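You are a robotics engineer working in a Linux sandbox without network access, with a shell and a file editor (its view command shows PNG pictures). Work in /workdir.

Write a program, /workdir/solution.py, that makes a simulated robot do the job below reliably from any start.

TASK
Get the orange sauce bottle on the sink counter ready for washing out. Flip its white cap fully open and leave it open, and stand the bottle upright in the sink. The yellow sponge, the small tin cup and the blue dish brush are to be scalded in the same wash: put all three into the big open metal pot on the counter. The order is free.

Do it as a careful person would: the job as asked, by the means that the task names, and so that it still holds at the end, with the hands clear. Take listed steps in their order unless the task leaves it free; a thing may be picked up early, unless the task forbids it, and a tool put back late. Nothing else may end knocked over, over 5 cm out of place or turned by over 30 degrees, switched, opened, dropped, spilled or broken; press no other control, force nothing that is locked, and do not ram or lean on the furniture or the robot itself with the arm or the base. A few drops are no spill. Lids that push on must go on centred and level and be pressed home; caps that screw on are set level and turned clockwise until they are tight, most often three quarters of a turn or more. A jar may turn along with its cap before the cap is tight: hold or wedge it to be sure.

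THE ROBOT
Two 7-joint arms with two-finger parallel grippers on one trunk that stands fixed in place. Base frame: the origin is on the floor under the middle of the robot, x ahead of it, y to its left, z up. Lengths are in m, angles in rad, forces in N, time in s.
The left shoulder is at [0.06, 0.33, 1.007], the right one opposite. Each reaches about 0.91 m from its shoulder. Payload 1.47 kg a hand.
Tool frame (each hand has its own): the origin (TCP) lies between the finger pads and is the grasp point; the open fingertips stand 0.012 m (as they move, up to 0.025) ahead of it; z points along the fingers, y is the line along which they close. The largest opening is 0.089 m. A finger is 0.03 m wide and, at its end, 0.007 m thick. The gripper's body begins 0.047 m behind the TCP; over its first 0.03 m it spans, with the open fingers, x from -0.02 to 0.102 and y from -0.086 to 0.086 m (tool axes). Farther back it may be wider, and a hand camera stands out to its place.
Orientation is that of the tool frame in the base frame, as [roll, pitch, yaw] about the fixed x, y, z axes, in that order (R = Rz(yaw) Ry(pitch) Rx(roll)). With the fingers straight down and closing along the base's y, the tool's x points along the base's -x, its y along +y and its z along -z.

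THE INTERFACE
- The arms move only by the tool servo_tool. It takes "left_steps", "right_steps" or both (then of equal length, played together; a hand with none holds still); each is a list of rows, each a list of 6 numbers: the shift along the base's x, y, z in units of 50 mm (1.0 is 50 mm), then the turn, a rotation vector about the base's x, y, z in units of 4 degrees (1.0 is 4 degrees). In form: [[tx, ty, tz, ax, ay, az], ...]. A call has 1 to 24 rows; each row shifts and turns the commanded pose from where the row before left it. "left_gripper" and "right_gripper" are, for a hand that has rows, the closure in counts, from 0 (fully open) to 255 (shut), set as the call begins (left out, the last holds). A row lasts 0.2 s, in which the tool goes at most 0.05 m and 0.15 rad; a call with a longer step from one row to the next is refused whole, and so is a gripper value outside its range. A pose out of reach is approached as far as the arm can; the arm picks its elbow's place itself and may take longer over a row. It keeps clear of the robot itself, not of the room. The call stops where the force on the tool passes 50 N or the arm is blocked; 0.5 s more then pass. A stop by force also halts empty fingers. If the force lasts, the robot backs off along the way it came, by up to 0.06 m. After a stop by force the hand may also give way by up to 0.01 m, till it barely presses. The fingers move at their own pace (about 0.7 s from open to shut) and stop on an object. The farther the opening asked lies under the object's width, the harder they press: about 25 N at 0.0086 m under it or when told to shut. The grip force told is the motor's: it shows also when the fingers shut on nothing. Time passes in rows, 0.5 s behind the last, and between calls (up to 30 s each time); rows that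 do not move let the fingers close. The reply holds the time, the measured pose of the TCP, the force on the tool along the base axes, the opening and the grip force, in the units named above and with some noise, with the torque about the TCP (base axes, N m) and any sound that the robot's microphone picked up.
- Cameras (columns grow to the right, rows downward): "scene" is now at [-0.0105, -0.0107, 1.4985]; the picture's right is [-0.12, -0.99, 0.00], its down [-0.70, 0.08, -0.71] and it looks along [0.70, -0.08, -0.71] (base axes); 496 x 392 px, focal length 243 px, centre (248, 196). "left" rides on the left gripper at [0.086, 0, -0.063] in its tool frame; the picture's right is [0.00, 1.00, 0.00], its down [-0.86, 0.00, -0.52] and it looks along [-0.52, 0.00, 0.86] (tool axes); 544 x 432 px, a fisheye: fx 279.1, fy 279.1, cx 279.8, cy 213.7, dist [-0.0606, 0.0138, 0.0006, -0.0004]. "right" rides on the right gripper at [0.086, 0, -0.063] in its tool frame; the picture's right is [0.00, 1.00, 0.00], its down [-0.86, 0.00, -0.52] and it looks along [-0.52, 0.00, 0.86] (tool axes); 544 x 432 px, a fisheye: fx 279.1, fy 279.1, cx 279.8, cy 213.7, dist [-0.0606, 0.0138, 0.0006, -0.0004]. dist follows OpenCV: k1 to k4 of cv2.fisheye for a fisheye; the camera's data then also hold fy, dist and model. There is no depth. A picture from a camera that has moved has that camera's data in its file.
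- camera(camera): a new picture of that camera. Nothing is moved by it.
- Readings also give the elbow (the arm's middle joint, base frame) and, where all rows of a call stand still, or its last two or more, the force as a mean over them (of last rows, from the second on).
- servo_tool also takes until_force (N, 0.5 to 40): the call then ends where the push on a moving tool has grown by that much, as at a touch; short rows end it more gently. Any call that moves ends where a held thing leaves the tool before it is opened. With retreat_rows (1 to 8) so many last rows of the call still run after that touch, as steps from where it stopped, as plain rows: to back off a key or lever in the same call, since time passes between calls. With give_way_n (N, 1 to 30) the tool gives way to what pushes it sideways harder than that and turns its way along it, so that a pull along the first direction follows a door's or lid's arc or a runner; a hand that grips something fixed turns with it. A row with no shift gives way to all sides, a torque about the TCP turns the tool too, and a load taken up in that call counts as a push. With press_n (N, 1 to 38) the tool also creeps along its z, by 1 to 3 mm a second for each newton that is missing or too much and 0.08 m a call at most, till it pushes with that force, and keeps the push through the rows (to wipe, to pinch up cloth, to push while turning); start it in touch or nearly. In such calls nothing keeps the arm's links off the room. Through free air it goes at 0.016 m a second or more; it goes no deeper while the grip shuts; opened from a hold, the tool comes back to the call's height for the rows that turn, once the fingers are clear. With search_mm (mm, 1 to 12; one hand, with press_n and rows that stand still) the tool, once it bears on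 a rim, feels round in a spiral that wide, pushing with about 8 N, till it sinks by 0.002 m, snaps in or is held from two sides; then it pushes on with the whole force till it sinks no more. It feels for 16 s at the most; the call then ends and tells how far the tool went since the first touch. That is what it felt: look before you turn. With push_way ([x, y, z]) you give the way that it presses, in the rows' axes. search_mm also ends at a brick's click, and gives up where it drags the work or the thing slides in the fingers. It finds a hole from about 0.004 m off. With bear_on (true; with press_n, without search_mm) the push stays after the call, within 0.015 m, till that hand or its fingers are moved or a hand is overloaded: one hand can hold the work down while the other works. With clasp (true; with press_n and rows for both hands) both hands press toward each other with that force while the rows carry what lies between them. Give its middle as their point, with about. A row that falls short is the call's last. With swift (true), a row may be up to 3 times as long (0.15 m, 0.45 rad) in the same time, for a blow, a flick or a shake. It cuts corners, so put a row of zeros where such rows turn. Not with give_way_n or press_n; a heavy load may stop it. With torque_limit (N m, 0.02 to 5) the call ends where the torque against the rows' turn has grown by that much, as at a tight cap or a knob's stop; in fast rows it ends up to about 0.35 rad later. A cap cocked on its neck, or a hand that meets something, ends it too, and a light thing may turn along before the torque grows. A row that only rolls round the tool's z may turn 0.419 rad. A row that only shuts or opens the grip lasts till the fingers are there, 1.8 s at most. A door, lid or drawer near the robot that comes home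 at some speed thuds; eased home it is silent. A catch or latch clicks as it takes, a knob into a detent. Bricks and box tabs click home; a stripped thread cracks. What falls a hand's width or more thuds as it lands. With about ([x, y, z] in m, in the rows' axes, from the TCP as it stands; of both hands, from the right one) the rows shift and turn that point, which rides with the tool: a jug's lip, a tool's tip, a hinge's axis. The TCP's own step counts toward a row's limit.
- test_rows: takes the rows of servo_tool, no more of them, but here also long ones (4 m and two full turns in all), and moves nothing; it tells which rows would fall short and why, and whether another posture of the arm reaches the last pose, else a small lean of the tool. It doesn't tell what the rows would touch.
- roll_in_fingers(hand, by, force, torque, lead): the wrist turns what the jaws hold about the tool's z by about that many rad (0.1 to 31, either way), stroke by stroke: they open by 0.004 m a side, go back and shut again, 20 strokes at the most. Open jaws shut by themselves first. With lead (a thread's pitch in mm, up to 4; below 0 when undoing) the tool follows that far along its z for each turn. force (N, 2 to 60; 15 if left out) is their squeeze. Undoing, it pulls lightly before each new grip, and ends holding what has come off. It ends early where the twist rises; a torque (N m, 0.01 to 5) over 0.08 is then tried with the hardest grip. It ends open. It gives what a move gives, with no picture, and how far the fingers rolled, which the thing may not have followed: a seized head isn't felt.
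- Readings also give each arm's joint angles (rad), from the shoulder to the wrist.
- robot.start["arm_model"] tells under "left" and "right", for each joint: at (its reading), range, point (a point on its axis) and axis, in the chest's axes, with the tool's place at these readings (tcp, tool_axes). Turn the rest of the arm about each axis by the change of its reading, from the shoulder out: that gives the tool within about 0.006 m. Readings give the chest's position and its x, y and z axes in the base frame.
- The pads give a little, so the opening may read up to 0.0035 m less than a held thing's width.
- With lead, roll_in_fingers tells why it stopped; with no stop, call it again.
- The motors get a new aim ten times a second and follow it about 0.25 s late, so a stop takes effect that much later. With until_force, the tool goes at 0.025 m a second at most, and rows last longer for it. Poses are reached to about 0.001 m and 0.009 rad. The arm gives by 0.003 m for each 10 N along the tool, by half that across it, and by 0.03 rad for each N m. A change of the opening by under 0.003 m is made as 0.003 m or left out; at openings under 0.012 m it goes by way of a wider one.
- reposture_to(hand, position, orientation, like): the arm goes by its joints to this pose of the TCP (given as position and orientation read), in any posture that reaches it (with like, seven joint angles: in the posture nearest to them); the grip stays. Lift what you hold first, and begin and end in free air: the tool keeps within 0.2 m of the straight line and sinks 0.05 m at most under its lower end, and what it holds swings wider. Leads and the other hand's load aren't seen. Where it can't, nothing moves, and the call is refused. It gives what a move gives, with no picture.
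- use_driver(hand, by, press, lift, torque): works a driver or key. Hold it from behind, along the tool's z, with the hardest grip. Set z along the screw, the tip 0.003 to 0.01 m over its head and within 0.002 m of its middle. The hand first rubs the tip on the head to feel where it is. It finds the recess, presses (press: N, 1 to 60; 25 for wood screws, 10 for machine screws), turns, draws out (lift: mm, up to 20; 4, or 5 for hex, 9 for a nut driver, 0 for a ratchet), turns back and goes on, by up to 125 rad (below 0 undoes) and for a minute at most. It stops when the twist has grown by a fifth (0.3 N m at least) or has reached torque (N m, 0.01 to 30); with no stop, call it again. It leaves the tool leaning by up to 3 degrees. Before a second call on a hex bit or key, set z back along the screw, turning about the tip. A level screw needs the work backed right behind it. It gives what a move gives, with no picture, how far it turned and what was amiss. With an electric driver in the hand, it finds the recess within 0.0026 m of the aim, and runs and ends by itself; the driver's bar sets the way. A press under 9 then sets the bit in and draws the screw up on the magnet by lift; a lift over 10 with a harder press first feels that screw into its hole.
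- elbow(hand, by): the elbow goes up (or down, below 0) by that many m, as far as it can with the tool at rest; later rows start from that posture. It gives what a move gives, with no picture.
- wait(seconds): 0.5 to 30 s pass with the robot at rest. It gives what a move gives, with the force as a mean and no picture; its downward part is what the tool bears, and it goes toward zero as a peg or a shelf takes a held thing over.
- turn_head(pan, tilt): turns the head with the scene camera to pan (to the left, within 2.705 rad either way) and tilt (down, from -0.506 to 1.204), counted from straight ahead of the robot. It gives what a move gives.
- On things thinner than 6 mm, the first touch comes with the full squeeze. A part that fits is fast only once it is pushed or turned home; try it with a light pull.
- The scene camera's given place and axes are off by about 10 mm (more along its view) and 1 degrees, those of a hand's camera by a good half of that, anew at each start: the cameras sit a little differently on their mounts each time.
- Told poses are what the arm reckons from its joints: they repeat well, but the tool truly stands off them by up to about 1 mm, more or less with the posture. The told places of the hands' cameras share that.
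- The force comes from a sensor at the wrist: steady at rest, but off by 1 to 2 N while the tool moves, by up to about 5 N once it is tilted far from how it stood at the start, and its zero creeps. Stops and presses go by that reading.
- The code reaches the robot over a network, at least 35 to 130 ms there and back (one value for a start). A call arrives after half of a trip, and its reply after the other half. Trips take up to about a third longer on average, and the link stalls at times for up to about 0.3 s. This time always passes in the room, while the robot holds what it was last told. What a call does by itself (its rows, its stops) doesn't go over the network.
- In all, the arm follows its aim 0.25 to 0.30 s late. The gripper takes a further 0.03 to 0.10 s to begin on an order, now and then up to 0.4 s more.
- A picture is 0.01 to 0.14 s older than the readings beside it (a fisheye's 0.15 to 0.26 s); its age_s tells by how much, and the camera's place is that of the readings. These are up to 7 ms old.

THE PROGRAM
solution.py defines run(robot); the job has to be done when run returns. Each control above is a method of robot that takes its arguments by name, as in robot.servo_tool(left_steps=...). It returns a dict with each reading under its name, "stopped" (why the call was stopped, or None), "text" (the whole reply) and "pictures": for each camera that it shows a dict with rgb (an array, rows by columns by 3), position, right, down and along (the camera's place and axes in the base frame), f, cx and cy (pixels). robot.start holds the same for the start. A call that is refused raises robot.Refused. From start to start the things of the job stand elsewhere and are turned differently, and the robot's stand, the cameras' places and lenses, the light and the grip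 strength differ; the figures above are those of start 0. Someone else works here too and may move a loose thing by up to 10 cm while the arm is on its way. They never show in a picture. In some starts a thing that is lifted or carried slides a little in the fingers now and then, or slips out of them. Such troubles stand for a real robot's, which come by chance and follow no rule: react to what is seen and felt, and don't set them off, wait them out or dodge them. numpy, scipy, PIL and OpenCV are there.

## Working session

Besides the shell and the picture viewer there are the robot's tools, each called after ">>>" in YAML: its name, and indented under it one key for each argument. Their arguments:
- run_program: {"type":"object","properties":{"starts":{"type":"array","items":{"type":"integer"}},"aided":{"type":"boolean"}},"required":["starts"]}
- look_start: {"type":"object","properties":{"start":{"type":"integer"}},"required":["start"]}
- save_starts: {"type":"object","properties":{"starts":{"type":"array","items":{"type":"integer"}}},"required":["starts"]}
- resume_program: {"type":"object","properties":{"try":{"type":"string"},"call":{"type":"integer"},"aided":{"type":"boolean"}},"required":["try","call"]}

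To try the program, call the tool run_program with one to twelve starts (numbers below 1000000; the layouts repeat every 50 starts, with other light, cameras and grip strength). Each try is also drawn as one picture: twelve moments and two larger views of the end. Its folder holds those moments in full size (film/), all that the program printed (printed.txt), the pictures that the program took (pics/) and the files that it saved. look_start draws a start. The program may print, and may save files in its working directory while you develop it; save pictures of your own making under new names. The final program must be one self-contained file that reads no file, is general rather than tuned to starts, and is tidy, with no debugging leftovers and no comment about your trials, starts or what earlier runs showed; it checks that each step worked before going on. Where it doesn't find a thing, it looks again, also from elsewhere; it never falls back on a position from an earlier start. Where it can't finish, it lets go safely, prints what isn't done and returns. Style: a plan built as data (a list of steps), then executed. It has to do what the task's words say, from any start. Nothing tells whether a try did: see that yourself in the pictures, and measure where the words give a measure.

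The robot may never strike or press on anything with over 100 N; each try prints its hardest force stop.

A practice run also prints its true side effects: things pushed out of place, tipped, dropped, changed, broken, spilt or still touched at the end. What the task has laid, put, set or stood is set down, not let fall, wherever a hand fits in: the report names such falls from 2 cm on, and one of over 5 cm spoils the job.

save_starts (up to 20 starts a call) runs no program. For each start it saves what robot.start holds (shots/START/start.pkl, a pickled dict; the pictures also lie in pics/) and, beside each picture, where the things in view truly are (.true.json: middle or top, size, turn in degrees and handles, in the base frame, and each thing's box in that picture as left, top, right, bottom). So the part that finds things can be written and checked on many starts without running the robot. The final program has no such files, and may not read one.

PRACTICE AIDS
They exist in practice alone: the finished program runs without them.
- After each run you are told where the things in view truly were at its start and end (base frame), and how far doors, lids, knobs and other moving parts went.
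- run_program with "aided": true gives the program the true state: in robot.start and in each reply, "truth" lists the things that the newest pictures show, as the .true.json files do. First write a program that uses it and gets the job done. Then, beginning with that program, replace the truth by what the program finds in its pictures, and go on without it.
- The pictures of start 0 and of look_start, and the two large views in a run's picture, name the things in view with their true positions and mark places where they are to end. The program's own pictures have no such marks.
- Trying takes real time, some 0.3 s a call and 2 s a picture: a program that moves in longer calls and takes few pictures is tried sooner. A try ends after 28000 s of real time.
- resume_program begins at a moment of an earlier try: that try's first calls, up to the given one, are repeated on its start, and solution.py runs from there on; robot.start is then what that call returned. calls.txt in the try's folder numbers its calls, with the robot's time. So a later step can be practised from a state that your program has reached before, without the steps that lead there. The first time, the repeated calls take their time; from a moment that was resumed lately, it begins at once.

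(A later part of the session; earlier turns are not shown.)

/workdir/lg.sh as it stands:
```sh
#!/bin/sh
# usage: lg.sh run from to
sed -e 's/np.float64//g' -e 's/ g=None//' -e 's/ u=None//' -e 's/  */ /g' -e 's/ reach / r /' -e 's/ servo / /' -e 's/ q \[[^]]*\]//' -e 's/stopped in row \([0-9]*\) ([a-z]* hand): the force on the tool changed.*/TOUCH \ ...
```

```bash
cd /workdir; ./lg.sh 015_start5 1 900 | awk '/SET bottle/{s=1} s' | grep -v -E 'force right|view|POTLEFT' | awk '/ right n=[23] ->/{c++; if(c%6) next} 1' | head -150 | cut -c1-170
```

```text
SET bottle [ 0.5283 -0.0456 0.8282] yaw -150.2 lid 0
 304.8 left n=1 g=0 -> [ 0.5289 -0.0453 1.0971] side -150 turn -112 lean [-0. 0.] r 0.016 F [0.0, 0.3, 0.0] w 0.0887 gf 0.1
 307.6 left n=11 -> [0.5366 0.0101 1.1427] side -99 turn -72 lean [-22. 3.] r 0.054 F [-0.2, 0.6, -0.9] w 0.0887 gf 0.1
CONFIRM bottle [ 0.5296 -0.0446 0.8282] yaw -148.5 lid 0 shift [1.3 1. 0. ] 1.7 cert [(0.83)]
 314.5 left n=24 -> [0.5018 0.0017 0.9356] side -59 turn -33 lean [-69. -42.] r 0.325 F [0.3, 0.3, -2.1] w 0.0887 gf 0.1
CONFIRM bottle [ 0.5292 -0.0452 0.8282] yaw -146.2 lid 0 shift [-0.4 -0.6 0. ] 2.3 cert [(0.77), (0.55)]
 316.8 left n=1 -> [ 0.4987 -0.0004 0.9361] side -56 turn -29 lean [-66. -45.] r 0.328 F [0.3, 0.0, -1.9] w 0.0887 gf 0.1
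 319.3 left n=9 u=3.0 -> [ 0.524 -0.0375 0.9277] side -56 turn -26 lean [-66. -45.] r 0.285 F [0.2, 0.4, -2.2] w 0.0887 gf 0.1
 321.1 left n=1 g=255 -> [ 0.524 -0.037 0.9276] side -56 turn -26 lean [-66. -45.] r 0.285 F [0.2, -0.3, -1.8] w 0.0504 gf 25.2
 322.5 right n=1 g=255 -> [ 0.3202 -0.4 1.1701] side -0 turn 24 lean [ 0. -31.] r 0.291 F [-0.1, -0.3, 0.6] w 0.0 gf 19.5
 325.6 right n=12 -> [ 0.4473 -0.0998 1.0706] side 34 turn 5 lean [ 30. -46.] r 0.390 F [0.1, -0.4, 0.7] w 0.0 gf 19.2
 328.1 right n=9 -> [ 0.4809 -0.078 1.0082] side 34 turn 5 lean [ 41. -60.] r 0.408 F [-0.7, -0.7, 0.6] w 0.0 gf 19.8
 332.1 right n=16 u=2.0 -> [ 0.4917 -0.0695 1.0084] side 34 turn 4 lean [ 40. -60.] r 0.394 F [-1.1, -0.7, 0.8] w 0.0 gf 19.8 TOUCH 16
 338.3 right n=24 -> [ 0.4965 -0.0667 1.0489] side 34 turn 4 lean [ 29. -43.] r 0.339 F [0.1, -0.5, 0.5] w 0.0 gf 20.0
 344.5 right n=24 -> [ 0.5295 -0.0453 1.0658] side 34 turn 4 lean [ 28. -41.] r 0.290 F [0.2, -0.3, 0.7] w 0.0 gf 19.9
 345.5 right n=1 -> [ 0.5302 -0.0442 1.0646] side 34 turn 4 lean [ 28. -42.] r 0.290 F [-0.3, -0.3, 0.2] w 0.0 gf 19.5
 348.6 right n=6 -> [ 0.5388 -0.0391 1.0639] side 34 turn 4 lean [ 28. -41.] r 0.280 F [0.1, -0.6, 0.5] w 0.0 gf 19.6
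 354.7 right n=10 -> [ 0.4796 -0.0773 1.1013] side 34 turn 4 lean [ 28. -41.] r 0.320 F [0.2, -0.3, 0.6] w 0.0 gf 19.4
 356.0 left n=1 g=0 -> [ 0.5245 -0.0369 0.9275] side -56 turn -26 lean [-67. -45.] r 0.284 F [0.0, -0.1, -2.2] w 0.0887 gf 0.1
 357.2 left n=3 -> [0.5 0.0002 0.9358] side -56 turn -29 lean [-67. -45.] r 0.327 F [0.1, 0.0, -1.9] w 0.0887 gf 0.2
 359.7 left n=9 -> [0.4999 0.0001 1.1088] side -56 turn -29 lean [-66. -45.] r 0.330 F [0.3, -0.1, -2.0] w 0.0887 gf 0.1
 364.1 left n=18 -> [0.3591 0.4 1.1496] side -0 turn -20 lean [ -0. -31.] r 0.300 F [-0.4, -0.1, 0.3] w 0.0887 gf 0.1
 365.5 repos left n=0 -> [0.3595 0.4001 1.1493] side -0 turn -20 lean [ -0. -31.] r 0.300 F [-0.3, 0.2, 0.5] w 0.0887 gf 0.0
 367.2 right n=5 -> [ 0.481 -0.0756 1.1176] side 31 turn 0 lean [ 12. -19.] r 0.187 F [0.3, -0.3, 0.6] w 0.0 gf 19.4
 370.3 right n=6 -> [ 0.4487 -0.0943 1.0872] side 31 turn -0 lean [ 24. -38.] r 0.338 F [-0.2, -0.3, 0.5] w 0.0 gf 20.2
 374.3 right n=10 -> [ 0.5196 -0.0512 1.1296] side 31 turn -0 lean [-0. -0.] r 0.048 F [0.5, -0.3, 1.0] w 0.0 gf 19.9
CONFIRM bottle [ 0.5262 -0.0464 0.8282] yaw -147.8 lid 150 shift [-2.9 -1.2 0. ] -1.6 cert [(0.83), (0.56), (0.54)]
CAP bottle [ 0.5263 -0.0466 0.8282] yaw -147.8 lid 0 tab [(14.8), (-19.8), (-0.1), (-2.3), (5.3), (0.0)]
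TROUBLE the lid isn't fully open
 376.9 left n=1 g=0 -> [0.36 0.4 1.1499] side -0 turn -20 lean [ -0. -31.] r 0.299 F [-0.5, 0.2, 0.3] w 0.0887 gf 0.0
 378.4 right n=1 g=0 -> [ 0.5194 -0.0508 1.1298] side 31 turn -0 lean [-0. -0.] r 0.049 F [0.2, -0.2, 0.8] w 0.0887 gf 0.0
 382.0 right n=14 -> [ 0.3199 -0.3998 1.1707] side 0 turn 25 lean [ 0. -31.] r 0.291 F [0.6, -0.2, 0.6] w 0.0887 gf 0.1
 383.0 repos right n=0 -> [ 0.3196 -0.4002 1.1701] side -0 turn 24 lean [ -0. -31.] r 0.292 F [0.6, -0.5, 0.6] w 0.0887 gf 0.1
 384.1 left n=1 -> [0.36 0.4003 1.1498] side 0 turn -19 lean [ 0. -31.] r 0.300 F [-0.3, 0.7, 0.3] w 0.0887 gf 0.1
 388.5 left n=9 -> [0.5994 0.4203 1.1215] side 0 turn -11 lean [ 0. -31.] r 0.181 F [-0.2, 0.2, 0.4] w 0.0887 gf 0.0
 394.2 left n=15 -> [0.5016 0.2999 1.129 ] side 80 turn 84 lean [ 0. -10.] r 0.161 F [-0.1, 0.1, 0.4] w 0.0887 gf 0.1
 400.9 left n=24 -> [0.5426 0.1698 1.1301] side -83 turn -64 lean [-3. -9.] r 0.112 F [-0.1, -0.1, 0.2] w 0.0887 gf 0.0
 402.3 left n=4 -> [0.5497 0.1505 1.1291] side -110 turn -90 lean [-4. -9.] r 0.103 F [-0.6, 0.2, 0.1] w 0.0887 gf 0.1
 408.2 left n=20 -> [0.4993 0.0508 1.1494] side -25 turn 11 lean [-25. -55.] r 0.303 F [0.0, 0.0, -0.9] w 0.0887 gf 0.0
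 412.7 left n=13 -> [0.3602 0.4004 1.1503] side 0 turn -20 lean [ -1. -31.] r 0.298 F [-0.3, -0.5, 0.5] w 0.0887 gf 0.1
 414.6 right n=6 -> [ 0.36 -0.249 1.1506] side -0 turn -22 lean [ -0. -31.] r 0.296 F [0.2, 0.1, 0.9] w 0.0887 gf 0.0
 418.3 right n=8 -> [ 0.5805 -0.2202 1.0994] side -0 turn -15 lean [ -0. -31.] r 0.205 F [0.3, -0.2, 0.6] w 0.0887 gf 0.0
 423.0 right n=14 -> [ 0.4796 -0.1497 1.1004] side -70 turn -93 lean [ 3. -10.] r 0.172 F [0.4, -0.1, 0.5] w 0.0887 gf 0.0
 429.4 right n=22 -> [ 0.4795 -0.2205 1.1 ] side 80 turn 64 lean [ -0. -10.] r 0.188 F [0.1, -0.2, 0.9] w 0.0887 gf 0.1
 434.3 right n=15 -> [ 0.3202 -0.4 1.1699] side 0 turn 24 lean [ 0. -31.] r 0.290 F [0.6, -0.1, 0.6] w 0.0887 gf 0.1
SURVEY sink [ 0.718 -0.326 0.8282] pot [0.0065 0.3622 0. ] {'left': array([ 4.6, 1.2, -0.3, -9.3, 0.1, -4.9]), 'right': array([ -3.6, -1. , -13.5, 1.7, -8.3, -0.8])} 125
 brush [0.7175 0.0327 0.8322] yaw 11.7 lid 0 rel [-0.001 0.359 0.004]
 sponge [0.7052 0.0875 0.8322] yaw 120.7 lid 0 rel [-0.013 0.414 0.004]
 cup [ 0.6991 -0.0086 0.8322] yaw -16.6 lid 0 rel [-0.019 0.317 0.004]
 bottle [ 0.5261 -0.0459 0.8282] yaw -146.3 lid 0 rel [-0.192 0.28 0. ]
 440.6 right n=15 -> [ 0.4812 -0.1289 1.088 ] side 62 turn 49 lean [ 40. -22.] r 0.269 F [0.0, -0.7, 0.3] w 0.0887 gf 0.1
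 444.1 right n=7 -> [ 0.5212 -0.0559 1.1312] side 61 turn 30 lean [ 0. -0.] r 0.050 F [0.5, -0.4, 0.5] w 0.0887 gf 0.1
 448.6 right n=13 -> [ 0.5347 -0.0504 1.1311] side 152 turn 121 lean [-0. -0.] r 0.038 F [-0.1, -0.4, 0.7] w 0.0887 gf 0.0
CONFIRM bottle [ 0.5265 -0.0465 0.8282] yaw -145.6 lid 0 shift [ 0.5 -0.6 0. ] 0.7 cert [(0.77), (0.69), (0.57)]
CAP bottle [ 0.5264 -0.0465 0.8282] yaw -145.6 lid 0 tab [(-3.5), (-2.0), (10.8), (-6.1), (1.7), (-15.6)]
 451.2 left n=1 g=0 -> [0.3603 0.4006 1.1503] side 0 turn -20 lean [ -0. -31.] r 0.298 F [-0.4, 0.1, 0.3] w 0.0887 gf 0.1
 456.6 right n=24 -> [ 0.3428 -0.3605 1.1646] side 17 turn 27 lean [ 0. -27.] r 0.282 F [0.0, -0.3, 0.4] w 0.0887 gf 0.1
 459.1 repos right n=0 -> [ 0.3198 -0.4004 1.1698] side -0 turn 24 lean [ 0. -31.] r 0.291 F [0.1, -0.6, 0.6] w 0.0887 gf 0.2
 463.2 left n=17 -> [0.4851 0.0635 1.1077] side -69 turn -49 lean [-42. -16.] r 0.232 F [-0.5, 0.6, -1.7] w 0.0887 gf 0.0
CONFIRM bottle [ 0.524 -0.0454 0.8282] yaw -148.4 lid 0 shift [-2.4 1.1 0. ] -2.8 cert [(0.65)]
 466.7 left n=7 -> [0.495 0.0005 0.9369] side -58 turn -32 lean [-68. -42.] r 0.331 F [0.0, -0.4, -2.0] w 0.0887 gf 0.0
CONFIRM bottle [ 0.5238 -0.0462 0.8282] yaw -148.3 lid 0 shift [-0.1 -0.8 0. ] 0.1 cert [(0.61), (0.63)]
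 469.0 left n=1 -> [0.495 0.0005 0.9364] side -58 turn -32 lean [-68. -42.] r 0.331 F [0.0, -0.3, -2.4] w 0.0887 gf 0.0
 471.6 left n=10 u=3.0 -> [ 0.5189 -0.0379 0.9279] side -58 turn -29 lean [-68. -42.] r 0.287 F [0.2, -0.2, -2.4] w 0.0887 gf 0.0
 473.4 left n=1 g=255 -> [ 0.5192 -0.0377 0.9282] side -58 turn -29 lean [-68. -42.] r 0.287 F [0.5, 0.1, -2.5] w 0.0497 gf 24.7
 474.9 right n=1 g=255 -> [ 0.3197 -0.4002 1.1698] side -0 turn 24 lean [ -0. -31.] r 0.291 F [0.0, -0.2, 0.6] w 0.0 gf 20.1
 478.1 right n=12 -> [ 0.44 -0.0973 1.0702] side 32 turn 1 lean [ 29. -47.] r 0.394 F [0.0, -0.6, 0.6] w 0.0 gf 20.8
 480.6 right n=9 -> [ 0.4748 -0.0775 1.0084] side 32 turn 1 lean [ 38. -61.] r 0.413 F [-0.2, -0.5, 0.5] w 0.0 gf 19.8
 484.2 right n=16 u=2.0 -> [ 0.484 -0.0692 1.0086] side 32 turn 0 lean [ 38. -61.] r 0.401 F [-0.2, -0.3, 0.5] w 0.0 gf 20.0 TOUCH 15
 489.7 right n=24 -> [ 0.4902 -0.0681 1.051 ] side 32 turn 0 lean [ 27. -44.] r 0.345 F [0.0, -0.5, 0.3] w 0.0 gf 20.3
 495.1 right n=24 -> [ 0.523 -0.0449 1.0646] side 32 turn -0 lean [ 26. -43.] r 0.296 F [0.1, -0.3, 0.6] w 0.0 gf 21.1
 498.2 right n=6 -> [ 0.5325 -0.0409 1.0633] side 32 turn 0 lean [ 26. -43.] r 0.288 F [-0.1, -0.6, 0.6] w 0.0 gf 20.4
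 504.6 right n=10 -> [ 0.4741 -0.077 1.1015] side 32 turn 0 lean [ 26. -43.] r 0.325 F [0.2, -0.3, 0.9] w 0.0 gf 20.9
 506.8 left n=1 g=0 -> [ 0.5197 -0.0377 0.9272] side -58 turn -29 lean [-68. -42.] r 0.287 F [0.3, 0.0, -2.7] w 0.0887 gf 0.0
 508.3 left n=4 -> [ 0.4961 -0.0002 0.9359] side -58 turn -32 lean [-68. -42.] r 0.329 F [0.1, -0.1, -2.6] w 0.0887 gf 0.0
 510.7 left n=9 -> [0.4962 0.0005 1.108 ] side -58 turn -32 lean [-68. -42.] r 0.330 F [0.3, -0.3, -2.8] w 0.0887 gf 0.1
 515.2 left n=19 -> [0.3596 0.3994 1.1496] side 0 turn -20 lean [ -0. -31.] r 0.301 F [-0.1, 0.2, 0.0] w 0.0887 gf 0.2
 516.3 repos left n=0 -> [0.3597 0.4002 1.1499] side 0 turn -20 lean [ -0. -31.] r 0.300 F [-0.2, 0.1, 0.0] w 0.0887 gf 0.0
 518.0 right n=5 -> [ 0.4759 -0.0761 1.118 ] side 31 turn -0 lean [ 11. -19.] r 0.190 F [0.1, -0.3, 0.3] w 0.0 gf 20.6
 521.1 right n=6 -> [ 0.4434 -0.0946 1.0878] side 32 turn -0 lean [ 23. -38.] r 0.340 F [-0.2, -0.6, 0.8] w 0.0 gf 20.2
 525.0 right n=10 -> [ 0.5144 -0.0518 1.1314] side 31 turn -0 lean [0. 0.] r 0.051 F [0.1, 0.3, 0.8] w 0.0 gf 20.2
CONFIRM bottle [ 0.5242 -0.0469 0.8282] yaw -146.5 lid 150 shift [ 0.4 -0.7 0. ] 1.8 cert [(0.85), (0.59), (0.53)]
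CAP bottle [ 0.5242 -0.047 0.8282] yaw -146.5 lid 0 tab [(8.7), (-19.2), (0.7), (-2.7), (5.8), (0.0)]
TROUBLE the lid isn't fully open
 527.6 left n=1 g=0 -> [0.3601 0.4001 1.1497] side 0 turn -20 lean [ 0. -31.] r 0.300 F [0.0, 0.2, 0.2] w 0.0887 gf 0.0
 529.0 right n=1 g=0 -> [ 0.5141 -0.0522 1.1299] side 31 turn -0 lean [0. 0.] r 0.053 F [0.2, 0.0, 0.9] w 0.0887 gf 0.1
 532.5 right n=14 -> [ 0.3196 -0.3995 1.1703] side 0 turn 24 lean [ -0. -31.] r 0.291 F [0.2, -0.2, 0.5] w 0.0887 gf 0.1
 533.4 repos right n=0 -> [ 0.3203 -0.4001 1.1697] side 0 turn 24 lean [ -0. -31.] r 0.292 F [-0.2, 0.0, 0.7] w 0.0887 gf 0.0
 534.2 left n=1 -> [0.3601 0.4001 1.1497] side 0 turn -19 lean [ 0. -31.] r 0.301 F [-0.1, 0.1, 0.2] w 0.0887 gf 0.0
 538.9 left n=9 -> [0.5996 0.42 1.1219] side -0 turn -12 lean [ -0. -31.] r 0.180 F [-0.1, 0.2, 0.1] w 0.0887 gf 0.0
 544.6 left n=15 -> [0.4995 0.2992 1.1298] side 80 turn 84 lean [ 0. -10.] r 0.162 F [-0.1, 0.2, 0.0] w 0.0887 gf 0.0
 551.5 left n=24 -> [0.5436 0.1725 1.1293] side -83 turn -65 lean [ -3. -10.] r 0.114 F [-0.1, 0.1, -0.1] w 0.0887 gf 0.1
 552.9 left n=4 -> [0.5495 0.1494 1.1302] side -110 turn -90 lean [ -3. -10.] r 0.104 F [0.0, 0.2, 0.1] w 0.0887 gf 0.1
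 558.9 left n=20 -> [0.4996 0.051 1.1499] side -25 turn 11 lean [-26. -55.] r 0.303 F [0.0, 0.4, -1.2] w 0.0887 gf 0.0
 563.4 left n=13 -> [0.359 0.4005 1.1501] side 0 turn -20 lean [ -0. -31.] r 0.300 F [0.2, 0.2, 0.1] w 0.0887 gf 0.1
 565.2 right n=6 -> [ 0.36 -0.2497 1.1501] side -0 turn -22 lean [ 0. -31.] r 0.298 F [0.0, -0.5, 0.4] w 0.0887 gf 0.1
 568.9 right n=8 -> [ 0.5809 -0.2205 1.0998] side -0 turn -15 lean [ 0. -31.] r 0.203 F [0.0, -0.4, 0.5] w 0.0887 gf 0.1
 573.6 right n=14 -> [ 0.479 -0.1499 1.1001] side -70 turn -94 lean [ 4. -9.] r 0.172 F [0.6, -0.5, 0.6] w 0.0887 gf 0.1
 579.9 right n=22 -> [ 0.4792 -0.2213 1.1004] side 80 turn 64 lean [ 0. -10.] r 0.188 F [0.5, -0.4, 0.7] w 0.0887 gf 0.1
 584.8 right n=15 -> [ 0.3201 -0.3993 1.1697] side 0 turn 24 lean [ 0. -31.] r 0.290 F [0.7, -0.6, 0.7] w 0.0887 gf 0.2
SURVEY sink [ 0.718 -0.326 0.8282] pot [0.007 0.3584 0. ] {'left': array([ 4.6, 1.2, -0.3, -9.3, 0.1, -4.9]), 'right': array([ -3.6, -1. , -13.5, 1.7, -8.3, -0.8])} 113
 brush [0.718 0.0289 0.8322] yaw 11.7 lid 0 rel [-0. 0.355 0.004]
 sponge [0.7057 0.0836 0.8322] yaw 120.7 lid 0 rel [-0.012 0.41 0.004]
 cup [ 0.6996 -0.0125 0.8322] yaw -16.6 lid 0 rel [-0.018 0.314 0.004]
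 bottle [ 0.5238 -0.0464 0.8282] yaw -148.4 lid 0 rel [-0.194 0.28 0. ]
 591.1 right n=15 -> [ 0.4796 -0.1293 1.0877] side 61 turn 49 lean [ 40. -21.] r 0.270 F [0.2, -0.7, 1.0] w 0.0887 gf 0.1
 594.5 right n=7 -> [ 0.5186 -0.0562 1.1312] side 62 turn 31 lean [ 0. -0.] r 0.051 F [0.2, -0.4, 0.7] w 0.0887 gf 0.1
 599.2 right n=13 -> [ 0.5343 -0.0526 1.1315] side 151 turn 121 lean [ 0. -0.] r 0.039 F [0.2, 0.1, 0.4] w 0.0887 gf 0.0
CONFIRM bottle [ 0.5243 -0.0469 0.8282] yaw -147.2 lid 0 shift [ 0.5 -0.5 0. ] 1.2 cert [(0.77), (0.68), (0.56)]
CAP bottle [ 0.5243 -0.047 0.8282] yaw -147.2 lid 0 tab [(-3.4), (-2.8), (8.4), (-6.3), (1.7), (-17.2)]
 601.6 left n=1 g=0 -> [0.3591 0.4001 1.1501] side 0 turn -20 lean [ -0. -31.] r 0.299 F [-0.1, 0.2, 0.1] w 0.0887 gf 0.1
 607.1 right n=24 -> [ 0.344 -0.3616 1.1642] side 17 turn 26 lean [ 0. -27.] r 0.282 F [0.2, -0.3, 0.4] w 0.0887 gf 0.1
 609.5 repos right n=0 -> [ 0.3201 -0.3999 1.17 ] side -0 turn 24 lean [ -0. -31.] r 0.290 F [0.0, -0.2, 0.7] w 0.0887 gf 0.1
 613.6 left n=17 -> [0.4821 0.0639 1.108 ] side -69 turn -49 lean [-42. -16.] r 0.233 F [-0.4, 0.8, -1.2] w 0.0887 gf 0.0
CONFIRM bottle [ 0.5216 -0.0461 0.8282] yaw -148.4 lid 0 shift [-2.7 0.9 0. ] -1.2 cert [(0.66)]
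 617.1 left n=7 -> [0.4944 0.0009 0.9364] side -59 turn -32 lean [-68. -42.] r 0.331 F [0.1, 0.2, -2.0] w 0.0887 gf 0.1
CONFIRM bottle [ 0.5217 -0.0466 0.8282] yaw -147.4 lid 0 shift [ 0.1 -0.5 0. ] 1.0 cert [(0.64), (0.63)]
 619.4 left n=1 -> [ 0.4922 -0.0009 0.9349] side -58 turn -31 lean [-68. -43.] r 0.332 F [0.2, -0.1, -2.3] w 0.0887 gf 0.0
 621.9 left n=9 u=3.0 -> [ 0.5158 -0.0382 0.9289] side -58 turn -28 lean [-68. -43.] r 0.290 F [0.6, 0.1, -2.3] w 0.0887 gf 0.0
 624.1 left n=1 g=255 -> [ 0.5163 -0.0372 0.9289] side -57 turn -27 lean [-67. -43.] r 0.291 F [0.9, 2.2, -2.1] w 0.05 gf 24.4
 625.5 right n=1 g=255 -> [ 0.3201 -0.3996 1.17 ] side -0 turn 24 lean [ -0. -31.] r 0.290 F [0.1, -0.4, 0.5] w 0.0 gf 18.9
 628.6 right n=12 -> [ 0.4375 -0.0993 1.0702] side 33 turn 2 lean [ 30. -47.] r 0.398 F [0.2, -0.5, 0.6] w 0.0 gf 18.8
 631.0 right n=9 -> [ 0.4726 -0.0786 1.0087] side 32 turn 2 lean [ 39. -60.] r 0.415 F [-0.2, -0.5, 0.5] w 0.0 gf 18.5
 634.9 right n=17 u=2.0 -> [ 0.4834 -0.0721 1.0087] side 33 turn 2 lean [ 39. -61.] r 0.403 F [-0.8, -0.7, 0.0] w 0.0 gf 18.9 TOUCH 16
 640.4 right n=24 -> [ 0.4861 -0.0694 1.0407] side 33 turn 2 lean [ 27. -42.] r 0.347 F [-2.2, -2.6, -15.1] w 0.0 gf 19.0
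 645.8 right n=24 -> [ 0.5218 -0.0466 1.0735] side 32 turn 1 lean [ 28. -44.] r 0.299 F [0.2, -0.5, 0.5] w 0.0 gf 19.1
 646.7 right n=1 -> [ 0.522 -0.0467 1.0649] side 33 turn 1 lean [ 27. -42.] r 0.297 F [-0.1, -0.3, 0.4] w 0.0 gf 19.2
 649.8 right n=6 -> [ 0.53 -0.0406 1.0632] side 32 turn 1 lean [ 27. -42.] r 0.289 F [0.2, -0.5, 0.4] w 0.0 gf 18.6
 654.3 right n=2 -> [ 0.534 -0.0387 1.0608] side 33 turn 2 lean [ 27. -42.] r 0.286 F [0.0, -0.8, 0.5] w 0.0 gf 19.2
 665.3 right n=11 -> [ 0.4725 -0.0781 1.0993] side 33 turn 2 lean [ 27. -42.] r 0.327 F [0.1, -0.5, 0.5] w 0.0 gf 18.8
 667.6 left n=1 g=0 -> [ 0.5163 -0.0376 0.928 ] side -57 turn -27 lean [-67. -43.] r 0.290 F [0.4, 0.2, -2.5] w 0.0887 gf 0.0
 668.8 left n=3 -> [0.4921 0.0004 0.9371] side -57 turn -30 lean [-67. -43.] r 0.334 F [0.5, 0.1, -2.5] w 0.0887 gf 0.1
 671.3 left n=9 -> [0.4922 0. 1.1083] side -57 turn -30 lean [-67. -43.] r 0.335 F [0.5, 0.1, -2.4] w 0.0887 gf 0.1
 675.5 left n=18 -> [0.3612 0.3994 1.1485] side 0 turn -19 lean [ -0. -31.] r 0.301 F [0.2, 0.5, 0.1] w 0.0887 gf 0.0
 676.7 repos left n=0 -> [0.3605 0.3998 1.1497] side 0 turn -19 lean [ 0. -31.] r 0.300 F [0.2, 0.2, -0.2] w 0.0887 gf 0.0
 678.3 right n=5 -> [ 0.474 -0.0764 1.1188] side 32 turn 0 lean [ 11. -19.] r 0.191 F [0.5, -0.2, 0.4] w 0.0 gf 19.1
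 681.5 right n=6 -> [ 0.4409 -0.0957 1.0863] side 32 turn 0 lean [ 24. -39.] r 0.344 F [0.4, 0.0, 0.1] w 0.0 gf 18.9
 685.5 right n=10 -> [ 0.5118 -0.0525 1.1305] side 32 turn -0 lean [-0. 0.] r 0.053 F [0.7, -0.6, 0.4] w 0.0 gf 19.0
CONFIRM bottle [ 0.5217 -0.0478 0.8282] yaw -146.7 lid 150 shift [-0. -1.2 0. ] 0.7 cert [(0.83), (0.77), (0.66)]
CAP bottle [ 0.5218 -0.0479 0.8282] yaw -146.7 lid 150 tab [(-8.1), (-7.8), (0.6), (-4.0), (-0.7), (0.0)]
CARRY right bottle [ 0.5218 -0.0479 0.8282] yaw -146.7 lid 150 
 grasp [ 0.5202 -0.049 1.026 ] side 33 turn 2 lean [ 5. -8.] r 0.150 
 end [ 0.6811 -0.3263 0.899 ] side 8 turn 8 lean [ 1. -10.] r 0.122 tilt 0
 689.0 right n=1 g=54 -> [ 0.5118 -0.0527 1.1307] side 32 turn 0 lean [0. 0.] r 0.053 F [0.6, -0.4, 0.7] w 0.07 gf 0.1
 691.2 right n=4 -> [ 0.474 -0.0765 1.1826] side 31 turn -0 lean [ 12. -19.] r 0.145 F [0.7, -0.6, 0.7] w 0.07 gf 0.0
CONFIRM bottle [ 0.5216 -0.0475 0.8282] yaw -146.9 lid 150 shift [-0.2 0.4 0. ] -0.3 cert [(0.89)]
WATCH []
 695.0 right n=4 -> [ 0.5106 -0.0559 1.0956] side 33 turn 2 lean [ 5. -8.] r 0.121 F [0.6, -0.4, 0.5] w 0.07 gf 0.1
CONFIRM bottle [ 0.5217 -0.048 0.8282] yaw -147.3 lid 150 shift [ 0. -0.5 0. ] -0.4 cert [(0.87), (0.59)]
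 697.3 right n=1 -> [ 0.5109 -0.0543 1.081 ] side 33 turn 1 lean [ 5. -8.] r 0.129 F [0.5, -0.3, 0.5] w 0.07 gf 0.1
```

```bash
cd /workdir; grep -n -E ' (38[6-9]|39[0-9]|40[0-9])\.' runs/015_start8/calls.txt | cut -c1-150; echo; grep -n -E ' (31[6-9]|32[0-9]|33[0-9])\.' runs/015_start5/calls.txt | cut -c1-150; for s in 2 3 4 5 6 8 9 10 11 12 13; do echo "== $s"; grep -B12 -A3 'right n=1[0-9] g=None u=2.0' runs/015_start$s/log.txt | sed 's/np.float64//g' | grep -E 'CONFIRM|u=2.0|right n=24' | tail -4| cut -c1-175; done
```

```text
196:196 386.3 s servo_tool
197:197 388.7 s servo_tool
198:198 390.5 s servo_tool
199:199 391.9 s servo_tool
200:200 395.4 s servo_tool
201:201 397.8 s servo_tool
202:202 401.4 s servo_tool
203:203 407.0 s servo_tool

155:155 316.8 s servo_tool
156:156 319.3 s servo_tool
157:157 321.1 s servo_tool
158:158 322.5 s servo_tool
159:159 325.6 s servo_tool
160:160 328.1 s servo_tool
161:161 332.1 s servo_tool
162:162 338.3 s servo_tool
== 2
CONFIRM bottle [ 0.5302 -0.0471  0.8304] yaw -151.1 lid 0 shift [ 0.  -0.1  0. ] -0.4 cert [(0.88), (0.5)]
  331.2 servo right n=16 g=None u=2.0 -> [ 0.4892 -0.0697  1.0108] side 29 turn -4 lean [ 35. -63.] reach 0.396 F [-1.1, -0.1, 0.4] w 0.0 gf 23.0 q [ 0.58 -0.04  0.03  2.79  0
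  336.6 servo right n=24 g=None u=None -> [ 0.4947 -0.0663  1.0528] side 29 turn -4 lean [ 25. -46.] reach 0.339 F [-0.1, 0.2, 0.0] w 0.0 gf 23.2 q [ 0.29 -0.35  0.31  2.58  0
  342.0 servo right n=24 g=None u=None -> [ 0.5285 -0.0495  1.0672] side 29 turn -3 lean [ 24. -44.] reach 0.292 F [-0.3, 0.2, -0.1] w 0.0 gf 22.7 q [ 0.18 -0.24  0.38  2.42  
== 3
CONFIRM bottle [0.5258 0.0561 0.8319] yaw -151.0 lid 0 shift [-1.  -0.8  0. ] -2.9 cert [(0.62), (0.55)]
  326.2 servo right n=17 g=None u=2.0 -> [0.4856 0.0333 1.0131] side 29 turn -17 lean [ 35. -63.] reach 0.336 F [-1.3, -0.9, 0.1] w 0.0 gf 20.3 q [-1.05 -0.42  1.8   2.58  0.1
  331.7 servo right n=24 g=None u=None -> [0.491  0.0377 1.0544] side 29 turn -16 lean [ 25. -45.] reach 0.281 F [0.2, -0.1, 0.1] w 0.0 gf 20.6 q [-0.37 -0.29  1.1   2.38  0.1
  337.1 servo right n=24 g=None u=None -> [0.5259 0.0554 1.0693] side 29 turn -14 lean [ 24. -44.] reach 0.234 F [0.0, -0.3, 0.0] w 0.0 gf 20.4 q [-0.71 -0.21  1.39  2.2   0.0
== 4
CONFIRM bottle [0.4287 0.0552 0.8289] yaw -141.0 lid 0 shift [-0.  -0.1  0. ] -0.4 cert [(0.76), (0.29)]
  317.1 servo right n=16 g=None u=2.0 -> [0.3941 0.0278 1.0103] side 39 turn -13 lean [ 46. -56.] reach 0.408 F [0.0, 0.1, 0.3] w 0.0 gf 19.2 q [ 0.49 -0.06  0.52  2.8   0.38 
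  322.5 servo right n=24 g=None u=None -> [0.3998 0.0322 1.052 ] side 39 turn -11 lean [ 32. -40.] reach 0.347 F [-0.5, -0.4, 0.6] w 0.0 gf 19.2 q [ 0.29 -0.44  0.61  2.6   0.
  327.9 servo right n=24 g=None u=None -> [0.4311 0.0562 1.0653] side 39 turn -10 lean [ 32. -39.] reach 0.302 F [0.6, 0.2, -0.3] w 0.0 gf 19.0 q [ 0.13 -0.33  0.72  2.44  0.3
== 5
CONFIRM bottle [ 0.5217 -0.0466  0.8282] yaw -147.4 lid 0 shift [ 0.1 -0.5  0. ] 1.0 cert [(0.64), (0.63)]
  634.9 servo right n=17 g=None u=2.0 -> [ 0.4834 -0.0721  1.0087] side 33 turn 2 lean [ 39. -61.] reach 0.403 F [-0.8, -0.7, 0.0] w 0.0 gf 18.9 q [ 0.96 -0.05 -0.44  2.81 -0.
  640.4 servo right n=24 g=None u=None -> [ 0.4861 -0.0694  1.0407] side 33 turn 2 lean [ 27. -42.] reach 0.347 F [-2.2, -2.6, -15.1] w 0.0 gf 19.0 q [ 0.51 -0.35  0.08  2.61 
  645.8 servo right n=24 g=None u=None -> [ 0.5218 -0.0466  1.0735] side 32 turn 1 lean [ 28. -44.] reach 0.299 F [0.2, -0.5, 0.5] w 0.0 gf 19.1 q [ 0.46 -0.25  0.12  2.44  0.
== 6
CONFIRM bottle [ 0.5286 -0.0449  0.8313] yaw -145.5 lid 0 shift [-0.2 -0.4  0. ] 0.7 cert [(0.78), (0.6)]
  325.2 servo right n=16 g=None u=2.0 -> [ 0.49   -0.0711  1.0123] side 35 turn 6 lean [ 41. -59.] reach 0.396 F [-0.6, -0.3, 1.0] w 0.0 gf 20.4 q [ 1.3  -0.06 -0.82  2.78 -0.
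  330.6 servo right n=24 g=None u=None -> [ 0.4959 -0.0675  1.0539] side 35 turn 5 lean [ 29. -43.] reach 0.337 F [0.4, 0.1, 0.7] w 0.0 gf 20.3 q [ 0.61 -0.34 -0.02  2.57  0.3
  336.0 servo right n=24 g=None u=None -> [ 0.5279 -0.0457  1.0679] side 34 turn 4 lean [ 29. -41.] reach 0.291 F [-0.1, -0.1, 0.6] w 0.0 gf 19.6 q [ 0.57 -0.22  0.01  2.41  0
== 8
CONFIRM bottle [0.4755 0.0543 0.8298] yaw -143.4 lid 0 shift [-0.4 -0.8  0. ] 2.9 cert [(0.7), (0.44)]
  401.4 servo right n=17 g=None u=2.0 -> [0.4379 0.026  1.0101] side 37 turn -10 lean [ 43. -58.] reach 0.378 F [0.5, 0.4, 0.5] w 0.0 gf 20.5 q [ 1.    0.03 -0.1   2.71  0.33 
  407.0 servo right n=24 g=None u=None -> [0.4425 0.0296 1.0522] side 37 turn -9 lean [ 31. -42.] reach 0.323 F [0.8, 0.0, 0.3] w 0.0 gf 20.5 q [ 0.94 -0.08  0.02  2.04  2.42 
  412.4 servo right n=24 g=None u=None -> [0.4735 0.0527 1.066 ] side 37 turn -9 lean [ 30. -40.] reach 0.276 F [0.9, 0.2, 0.3] w 0.0 gf 20.2 q [ 0.92  0.08 -0.05  1.78  2.74 
== 9
CONFIRM bottle [0.4748 0.0541 0.8307] yaw -144.1 lid 0 shift [-0.9 -0.5  0. ] -0.8 cert [(0.72), (0.64)]
  481.3 servo right n=17 g=None u=2.0 -> [0.4365 0.0264 1.0114] side 36 turn -12 lean [ 42. -58.] reach 0.379 F [-0.2, -0.9, -0.2] w 0.0 gf 22.4 q [-0.56 -1.09  1.39  2.5   2.
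  486.8 servo right n=24 g=None u=None -> [0.4422 0.0304 1.0539] side 35 turn -11 lean [ 30. -42.] reach 0.322 F [0.1, -0.7, -0.5] w 0.0 gf 22.8 q [-0.44 -0.72  1.18  2.38  1.
  492.2 servo right n=24 g=None u=None -> [0.4744 0.054  1.0678] side 36 turn -9 lean [ 29. -40.] reach 0.273 F [-0.1, -0.7, 0.1] w 0.0 gf 22.6 q [-0.63 -0.66  1.29  2.23  1.2
== 10
CONFIRM bottle [0.5284 0.0051 0.8312] yaw -149.3 lid 0 shift [-0.  -0.4  0. ] -0.0 cert [(0.72), (0.53)]
  324.8 servo right n=17 g=None u=2.0 -> [ 0.4881 -0.0186  1.0116] side 31 turn -8 lean [ 37. -62.] reach 0.368 F [-0.9, -0.5, 0.1] w 0.0 gf 16.7 q [ 0.32  0.05  0.44  2.68  0
  330.2 servo right n=24 g=None u=None -> [ 0.4938 -0.0161  1.053 ] side 30 turn -8 lean [ 27. -45.] reach 0.314 F [-0.3, -0.3, -0.4] w 0.0 gf 15.9 q [ 0.09 -0.28  0.6   2.49 
  335.7 servo right n=24 g=None u=None -> [0.5266 0.005  1.0678] side 31 turn -6 lean [ 26. -43.] reach 0.267 F [0.0, 0.1, -0.3] w 0.0 gf 16.1 q [-0.13 -0.18  0.76  2.32  0.19
== 11
CONFIRM bottle [ 0.5309 -0.0425  0.83  ] yaw -151.1 lid 0 shift [-0.  -0.5  0. ] -0.4 cert [(0.74), (0.45)]
  325.1 servo right n=16 g=None u=2.0 -> [ 0.4893 -0.0651  1.0111] side 29 turn -4 lean [ 35. -63.] reach 0.394 F [-2.6, -1.2, -1.1] w 0.0 gf 21.9 q [ 0.52 -0.03  0.1   2.78  
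  330.6 servo right n=24 g=None u=None -> [ 0.4961 -0.0615  1.0527] side 29 turn -4 lean [ 25. -46.] reach 0.336 F [-1.1, -0.6, -0.7] w 0.0 gf 22.4 q [ 0.3  -0.33  0.3   2.57 
  336.0 servo right n=24 g=None u=None -> [ 0.5308 -0.0433  1.0659] side 29 turn -3 lean [ 24. -44.] reach 0.287 F [-1.1, -0.6, -0.8] w 0.0 gf 22.0 q [ 0.18 -0.22  0.38  2.4  
== 12
CONFIRM bottle [0.4285 0.0075 0.8314] yaw -148.2 lid 0 shift [-0.9  0.9  0. ] 1.8 cert [(0.76)]
CONFIRM bottle [0.4285 0.0072 0.8314] yaw -146.6 lid 0 shift [-0.  -0.2  0. ] 1.6 cert [(0.75), (0.53)]
  320.0 servo right n=16 g=None u=2.0 -> [ 0.3891 -0.0181  1.0122] side 33 turn -17 lean [ 40. -60.] reach 0.443 F [2.9, 1.6, 1.1] w 0.0 gf 20.0 q [ 0.25 -0.22  0.75  2.92  0.
  325.5 servo right n=24 g=None u=None -> [ 0.3955 -0.0145  1.0547] side 34 turn -15 lean [ 29. -43.] reach 0.376 F [2.3, 1.3, 0.5] w 0.0 gf 19.8 q [ 0.33 -0.58  0.51  2.71  0
== 13
CONFIRM bottle [0.5299 0.0569 0.8301] yaw -144.9 lid 0 shift [-0.3 -0.3  0. ] -2.4 cert [(0.77), (0.61)]
  329.6 servo right n=17 g=None u=2.0 -> [0.4919 0.0294 1.0093] side 35 turn -7 lean [ 41. -59.] reach 0.336 F [-0.6, -1.5, 1.4] w 0.0 gf 17.5 q [ 0.32  0.15  0.5   2.56  0.29
  335.1 servo right n=24 g=None u=None -> [0.4957 0.0327 1.0521] side 35 turn -7 lean [ 30. -43.] reach 0.286 F [0.2, -0.4, 1.2] w 0.0 gf 17.1 q [-0.29 -0.23  1.07  2.35  0.71
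  340.5 servo right n=24 g=None u=None -> [0.5282 0.0562 1.0661] side 35 turn -6 lean [ 29. -41.] reach 0.238 F [0.1, 0.2, 1.0] w 0.0 gf 16.9 q [-0.75 -0.18  1.46  2.2   0.43 
```

```bash
cd /workdir; for s in 2 3 4 5 8 9 12 13; do echo "== $s"; grep -B3 -A3 'right n=1[0-9] g=None u=2.0' runs/015_start$s/log.txt | grep 'servo right' | head -6 | sed -e 's/.*right n=/n=/' -e 's/g=.*side/side/' -e 's/reach.* q / q /' -e 's/stopped.*//'; done; cat xlib.py | head -60; grep -E 'right' runs/015_start8/log.txt | sed -n '/45[0-9]\.[0-9] /,$p' | sed -e 's/g=.*->//' -e 's/F .* q / q /' | head -12
```

```text
== 2
n=1 side 0 turn 24 lean [ -0. -31.]  q [-0.04 -1.1  -0.16  2.42 -0.07  1.29 -0.16]
n=12 side 29 turn -4 lean [ 26. -48.]  q [ 0.41 -0.61  0.2   2.76  0.25  0.03 -0.12]
n=9 side 29 turn -4 lean [ 35. -63.]  q [ 0.58 -0.06  0.02  2.82  0.12 -0.88 -0.04]
n=16 side 29 turn -4 lean [ 35. -63.]  q [ 0.58 -0.04  0.03  2.79  0.12 -0.87 -0.05] 
n=24 side 29 turn -4 lean [ 25. -46.]  q [ 0.29 -0.35  0.31  2.58  0.32 -0.01 -0.19]
n=24 side 29 turn -3 lean [ 24. -44.]  q [ 0.18 -0.24  0.38  2.42  0.24  0.09 -0.13]
== 3
n=1 side 0 turn 24 lean [ -0. -31.]  q [-0.04 -1.1  -0.16  2.42 -0.07  1.29 -0.16]
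n=15 side 29 turn -19 lean [ 27. -48.]  q [ 0.08 -0.47  0.69  2.57  0.17  0.02  0.19]
n=9 side 29 turn -18 lean [ 35. -63.]  q [-0.97 -0.4   1.75  2.62  0.2  -0.73  0.31]
n=17 side 29 turn -17 lean [ 35. -63.]  q [-1.05 -0.42  1.8   2.58  0.17 -0.72  0.34] 
n=24 side 29 turn -16 lean [ 25. -45.]  q [-0.37 -0.29  1.1   2.38  0.19  0.02  0.14]
n=24 side 29 turn -14 lean [ 24. -44.]  q [-0.71 -0.21  1.39  2.2   0.03  0.13  0.23]
== 4
n=1 side 0 turn 24 lean [  0. -31.]  q [-0.04 -1.1  -0.17  2.42 -0.07  1.29 -0.16]
n=14 side 39 turn -15 lean [ 34. -43.]  q [ 0.49 -0.71  0.46  2.78  0.41  0.08 -0.08]
n=9 side 39 turn -13 lean [ 45. -56.]  q [ 0.5  -0.1   0.52  2.85  0.38 -0.89 -0.1 ]
n=16 side 39 turn -13 lean [ 46. -56.]  q [ 0.49 -0.06  0.52  2.8   0.38 -0.88 -0.12] 
n=24 side 39 turn -11 lean [ 32. -40.]  q [ 0.29 -0.44  0.61  2.6   0.48  0.04 -0.17]
n=24 side 39 turn -10 lean [ 32. -39.]  q [ 0.13 -0.33  0.72  2.44  0.37  0.1  -0.11]
== 5
n=1 side -0 turn 24 lean [  0. -31.]  q [-0.04 -1.11 -0.17  2.42 -0.07  1.28 -0.16]
n=12 side 34 turn 5 lean [ 30. -46.]  q [ 0.57 -0.6   0.01  2.76  0.3   0.03 -0.3 ]
n=9 side 34 turn 5 lean [ 41. -60.]  q [ 1.16 -0.07 -0.68  2.82 -0.13 -0.88  0.01]
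n=16 side 34 turn 4 lean [ 40. -60.]  q [ 1.16 -0.02 -0.68  2.78 -0.12 -0.89  0.03] 
n=24 side 34 turn 4 lean [ 29. -43.]  q [ 0.62 -0.32 -0.03  2.58  0.31 -0.02 -0.32]
n=24 side 34 turn 4 lean [ 28. -41.]  q [ 0.54 -0.22  0.03  2.4   0.26  0.09 -0.26]
== 8
n=1 side -0 turn 24 lean [ -0. -31.]  q [-0.33 -1.08 -0.05  2.42  0.15  1.29 -0.37]
n=14 side 37 turn -12 lean [ 33. -44.]  q [ 0.24 -0.6   0.67  2.64  0.88  0.09 -0.49]
n=9 side 37 turn -11 lean [ 43. -58.]  q [ 1.01 -0.   -0.09  2.75  0.35 -0.88 -0.14]
n=17 side 37 turn -10 lean [ 43. -58.]  q [ 1.    0.03 -0.1   2.71  0.33 -0.87 -0.13] 
n=24 side 37 turn -9 lean [ 31. -42.]  q [ 0.94 -0.08  0.02  2.04  2.42 -0.38 -2.25]
n=24 side 37 turn -9 lean [ 30. -40.]  q [ 0.92  0.08 -0.05  1.78  2.74 -0.46 -2.62]
== 9
n=1 side 0 turn 25 lean [  0. -31.]  q [-0.61 -1.07  0.06  2.4   0.35  1.35 -0.57]
n=14 side 35 turn -13 lean [ 32. -45.]  q [-0.24 -0.96  1.    2.56  1.44  0.5  -0.81]
n=9 side 36 turn -11 lean [ 43. -58.]  q [-0.52 -1.09  1.36  2.54  2.55  0.52 -1.59]
n=17 side 36 turn -12 lean [ 42. -58.]  q [-0.56 -1.09  1.39  2.5   2.56  0.51 -1.58] 
n=24 side 35 turn -11 lean [ 30. -42.]  q [-0.44 -0.72  1.18  2.38  1.4   0.39 -0.83]
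n=24 side 36 turn -9 lean [ 29. -40.]  q [-0.63 -0.66  1.29  2.23  1.26  0.43 -0.74]
== 12
n=1 side -0 turn 24 lean [  0. -31.]  q [-0.04 -1.11 -0.17  2.43 -0.06  1.28 -0.16]
n=13 side 33 turn -19 lean [ 30. -46.]  q [ 0.44 -0.89  0.46  2.86  0.4   0.18 -0.01]
n=9 side 33 turn -18 lean [ 39. -60.]  q [ 0.27 -0.28  0.74  2.96  0.44 -0.82  0.  ]
n=16 side 33 turn -17 lean [ 40. -60.]  q [ 0.25 -0.22  0.75  2.92  0.44 -0.85 -0.02] 
n=24 side 34 turn -15 lean [ 29. -43.]  q [ 0.33 -0.58  0.51  2.71  0.35  0.07 -0.02]
n=23 side 33 turn -13 lean [ 28. -41.]  q [ 0.24 -0.45  0.55  2.55  0.29  0.13 -0.01]
== 13
n=1 side 0 turn 24 lean [ -0. -31.]  q [-0.04 -1.11 -0.17  2.42 -0.07  1.28 -0.16]
n=15 side 35 turn -8 lean [ 32. -45.]  q [ 0.35 -0.38  0.4   2.58  0.25 -0.04 -0.06]
n=9 side 35 turn -7 lean [ 41. -59.]  q [ 0.31  0.11  0.5   2.6   0.28 -0.83 -0.18]
n=17 side 35 turn -7 lean [ 41. -59.]  q [ 0.32  0.15  0.5   2.56  0.29 -0.84 -0.21] 
n=24 side 35 turn -7 lean [ 30. -43.]  q [-0.29 -0.23  1.07  2.35  0.71  0.01 -0.46]
n=24 side 35 turn -6 lean [ 29. -41.]  q [-0.75 -0.18  1.46  2.2   0.43  0.1  -0.24]
import numpy as np, pickle
from scipy.spatial.transform import Rotation as Rot
def frame(z, x):
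    z=np.array(z,float); z/=np.linalg.norm(z); x=np.array(x,float); x-=z*(x@z); x/=np.linalg.norm(x)
    return np.column_stack([x,np.cross(z,x),z])
def Rz(a): return Rot.from_rotvec([0,0,a]).as_matrix()
def tool(az, tilt, roll=0):
    "fingers lean from straight down by tilt toward azimuth az"
    base=np.diag([-1.,1,-1])
    return Rz(np.radians(az))@Rot.from_rotvec([0,-np.radians(tilt),0]).as_matrix()@base@Rz(np.radians(roll))
CAM_P=np.array([0.086,0,-0.063]); CAM_D=np.array([-0.5173,0,0.8558])
def aim(target,dist,R):
    "TCP position so that the camera looks at target from dist"
    return np.array(target)-R@CAM_D*dist-R@CAM_P
class Bot:
    def __init__(s,robot):
        s.r=robot; s.last=robot.start; s.n=0; s.log=[]
    def pose(s,h):
        return np.array(s.last[h+'_position']),Rot.from_euler('xyz',s.last[h+'_orientation']).as_matrix()
    def rows(s,h,p,R=None,v=0.045,w=0.14,n=None):
        p0,R0=s.pose(h); R=R0 if R is None else R
        d=np.array(p)-p0; rv=Rot.from_matrix(R@R0.T).as_rotvec()
        n=n or max(1,int(np.ceil(max(np.linalg.norm(d)/v,np.linalg.norm(rv)/w))))
        return [list(d/n/0.05)+list(np.degrees(rv)/n/4)]*n
    def move(s,h,p,R=None,v=0.045,w=0.14,grip=None,quiet=False,**kw):
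        rows=s.rows(h,p,R,v,w)
        if grip is not None: kw[h+'_gripper']=grip
        for i in range(0,len(rows),24):
            s.last=s.r.servo_tool(**{h+'_steps':rows[i:i+24]},**kw)
            if s.last['stopped']: break
        p1,R1=s.pose(h)
        if not quiet: print(h,'move',np.round(p,3),'err',np.round(p1-p,4),'rot',0 if R is None else round(np.degrees(Rot.from_matrix(R@R1.T).magnitude()),1),'F',s.last[h+'_wrist_force'],'w',s.last[h+'_width'],'stop',s.last['stopped'],'q',s.last[h+'_joint angles'])
        return s.last
    def grip(s,h,c,n=1):
        s.last=s.r.servo_tool(**{h+'_steps':[[0]*6]*n,h+'_gripper':c})
        print(h,'grip',c,'w',s.last[h+'_width'],'f',s.last[h+'_grasp_force'],'F',s.last[h+'_wrist_force'],s.last['stopped'])
        return s.last
    def snap(s,cam,name=None):
        s.last=s.r.wait(seconds=0.5)
        c=s.r.camera(camera=cam)['pictures'][cam]
        if cam!='scene': c['tool']=s.pose(cam)
        s.n+=1
        if name: pickle.dump(c,open(name+'.pkl','wb'))
        return c
from scipy.optimize import least_squares
def rod(a,t):
    K=np.array([[0,-a[2],a[1]],[a[2],0,-a[0]],[-a[1],a[0],0]]); return np.eye(3)+np.sin(t)*K+(1-np.cos(t))*K@K
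def fk(m,q):
    R=np.eye(3); t=np.zeros(3); CH=np.array([0,0,1.007])
    for i in range(7):
        p=np.array(m['point'][i]); a=np.array(m['axis'][i]); a=a/np.linalg.norm(a)
        Ri=rod(a,q[i]-m['at'][i]); t=t+R@(p-Ri@p); R=R@Ri
    return R@np.array(m['tcp'])+t+CH, R@np.array(m['tool_axes']).T
def ik(m,p,R):
    rg=np.array(m['range']); best=None
    d=np.array(p)-m['point'][0]; q1=np.arctan2(d[1],d[0])*np.sign(m['axis'][0][2])
    for q7 in (0,-2,2):
      for q6 in (1.2,-0.3):
        q0=np.array([q1,0.2,0,1.7,0,q6,q7])
        def f(q):
  453.1 servo right n=5  [0.4346 0.0167 1.121 ] side 43 turn -0 lean [ 15. -16.] reach 0.171  q [ 0.58  0.39  0.28  1.07  3.   -1.31 -3.06]
  view 42 right
  457.3 servo right n=6  [ 0.4059 -0.0102  1.0888] side 43 turn 0 lean [ 31. -33.] reach 0.323  q [-0.97  0.48  2.19  2.04  2.17 -0.82 -2.27]
  view 43 right
  461.0 servo right n=10  [0.4312 0.0197 1.1324] side 43 turn -0 lean [ 11. -11.] reach 0.135  q [ 0.47  0.69  0.88  0.7   2.52 -1.65 -2.88]
TROUBLE the right arm didn't get there: out of reach
  463.2 servo right n=1  [0.4317 0.0195 1.1322] side 43 turn -0 lean [ 11. -11.] reach 0.135  q [ 0.46  0.69  0.88  0.7   2.52 -1.65 -2.88]
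  467.3 servo right n=15  [ 0.3205 -0.4011  1.1694] side 0 turn 24 lean [ -0. -31.] reach 0.291  q [-1.94  0.92  2.67  2.04  2.38 -1.53 -2.46]
  469.1 servo right n=1  [ 0.3208 -0.4006  1.1694] side 0 turn 24 lean [ -0. -31.] reach 0.291  q [-1.94  0.92  2.67  2.04  2.38 -1.53 -2.45]
  499.1 servo right n=6  [ 0.3606 -0.2497  1.1501] side -0 turn -22 lean [  0. -31.] reach 0.297  q [-1.82  0.55  2.7   1.99  2.48 -1.32 -2.18]
  view 49 right
  503.7 servo right n=8  [ 0.5793 -0.2203  1.1003] side -0 turn -15 lean [  0. -31.] reach 0.205  q [-0.48  0.46  1.2   1.36  2.37 -1.18 -2.41]
```

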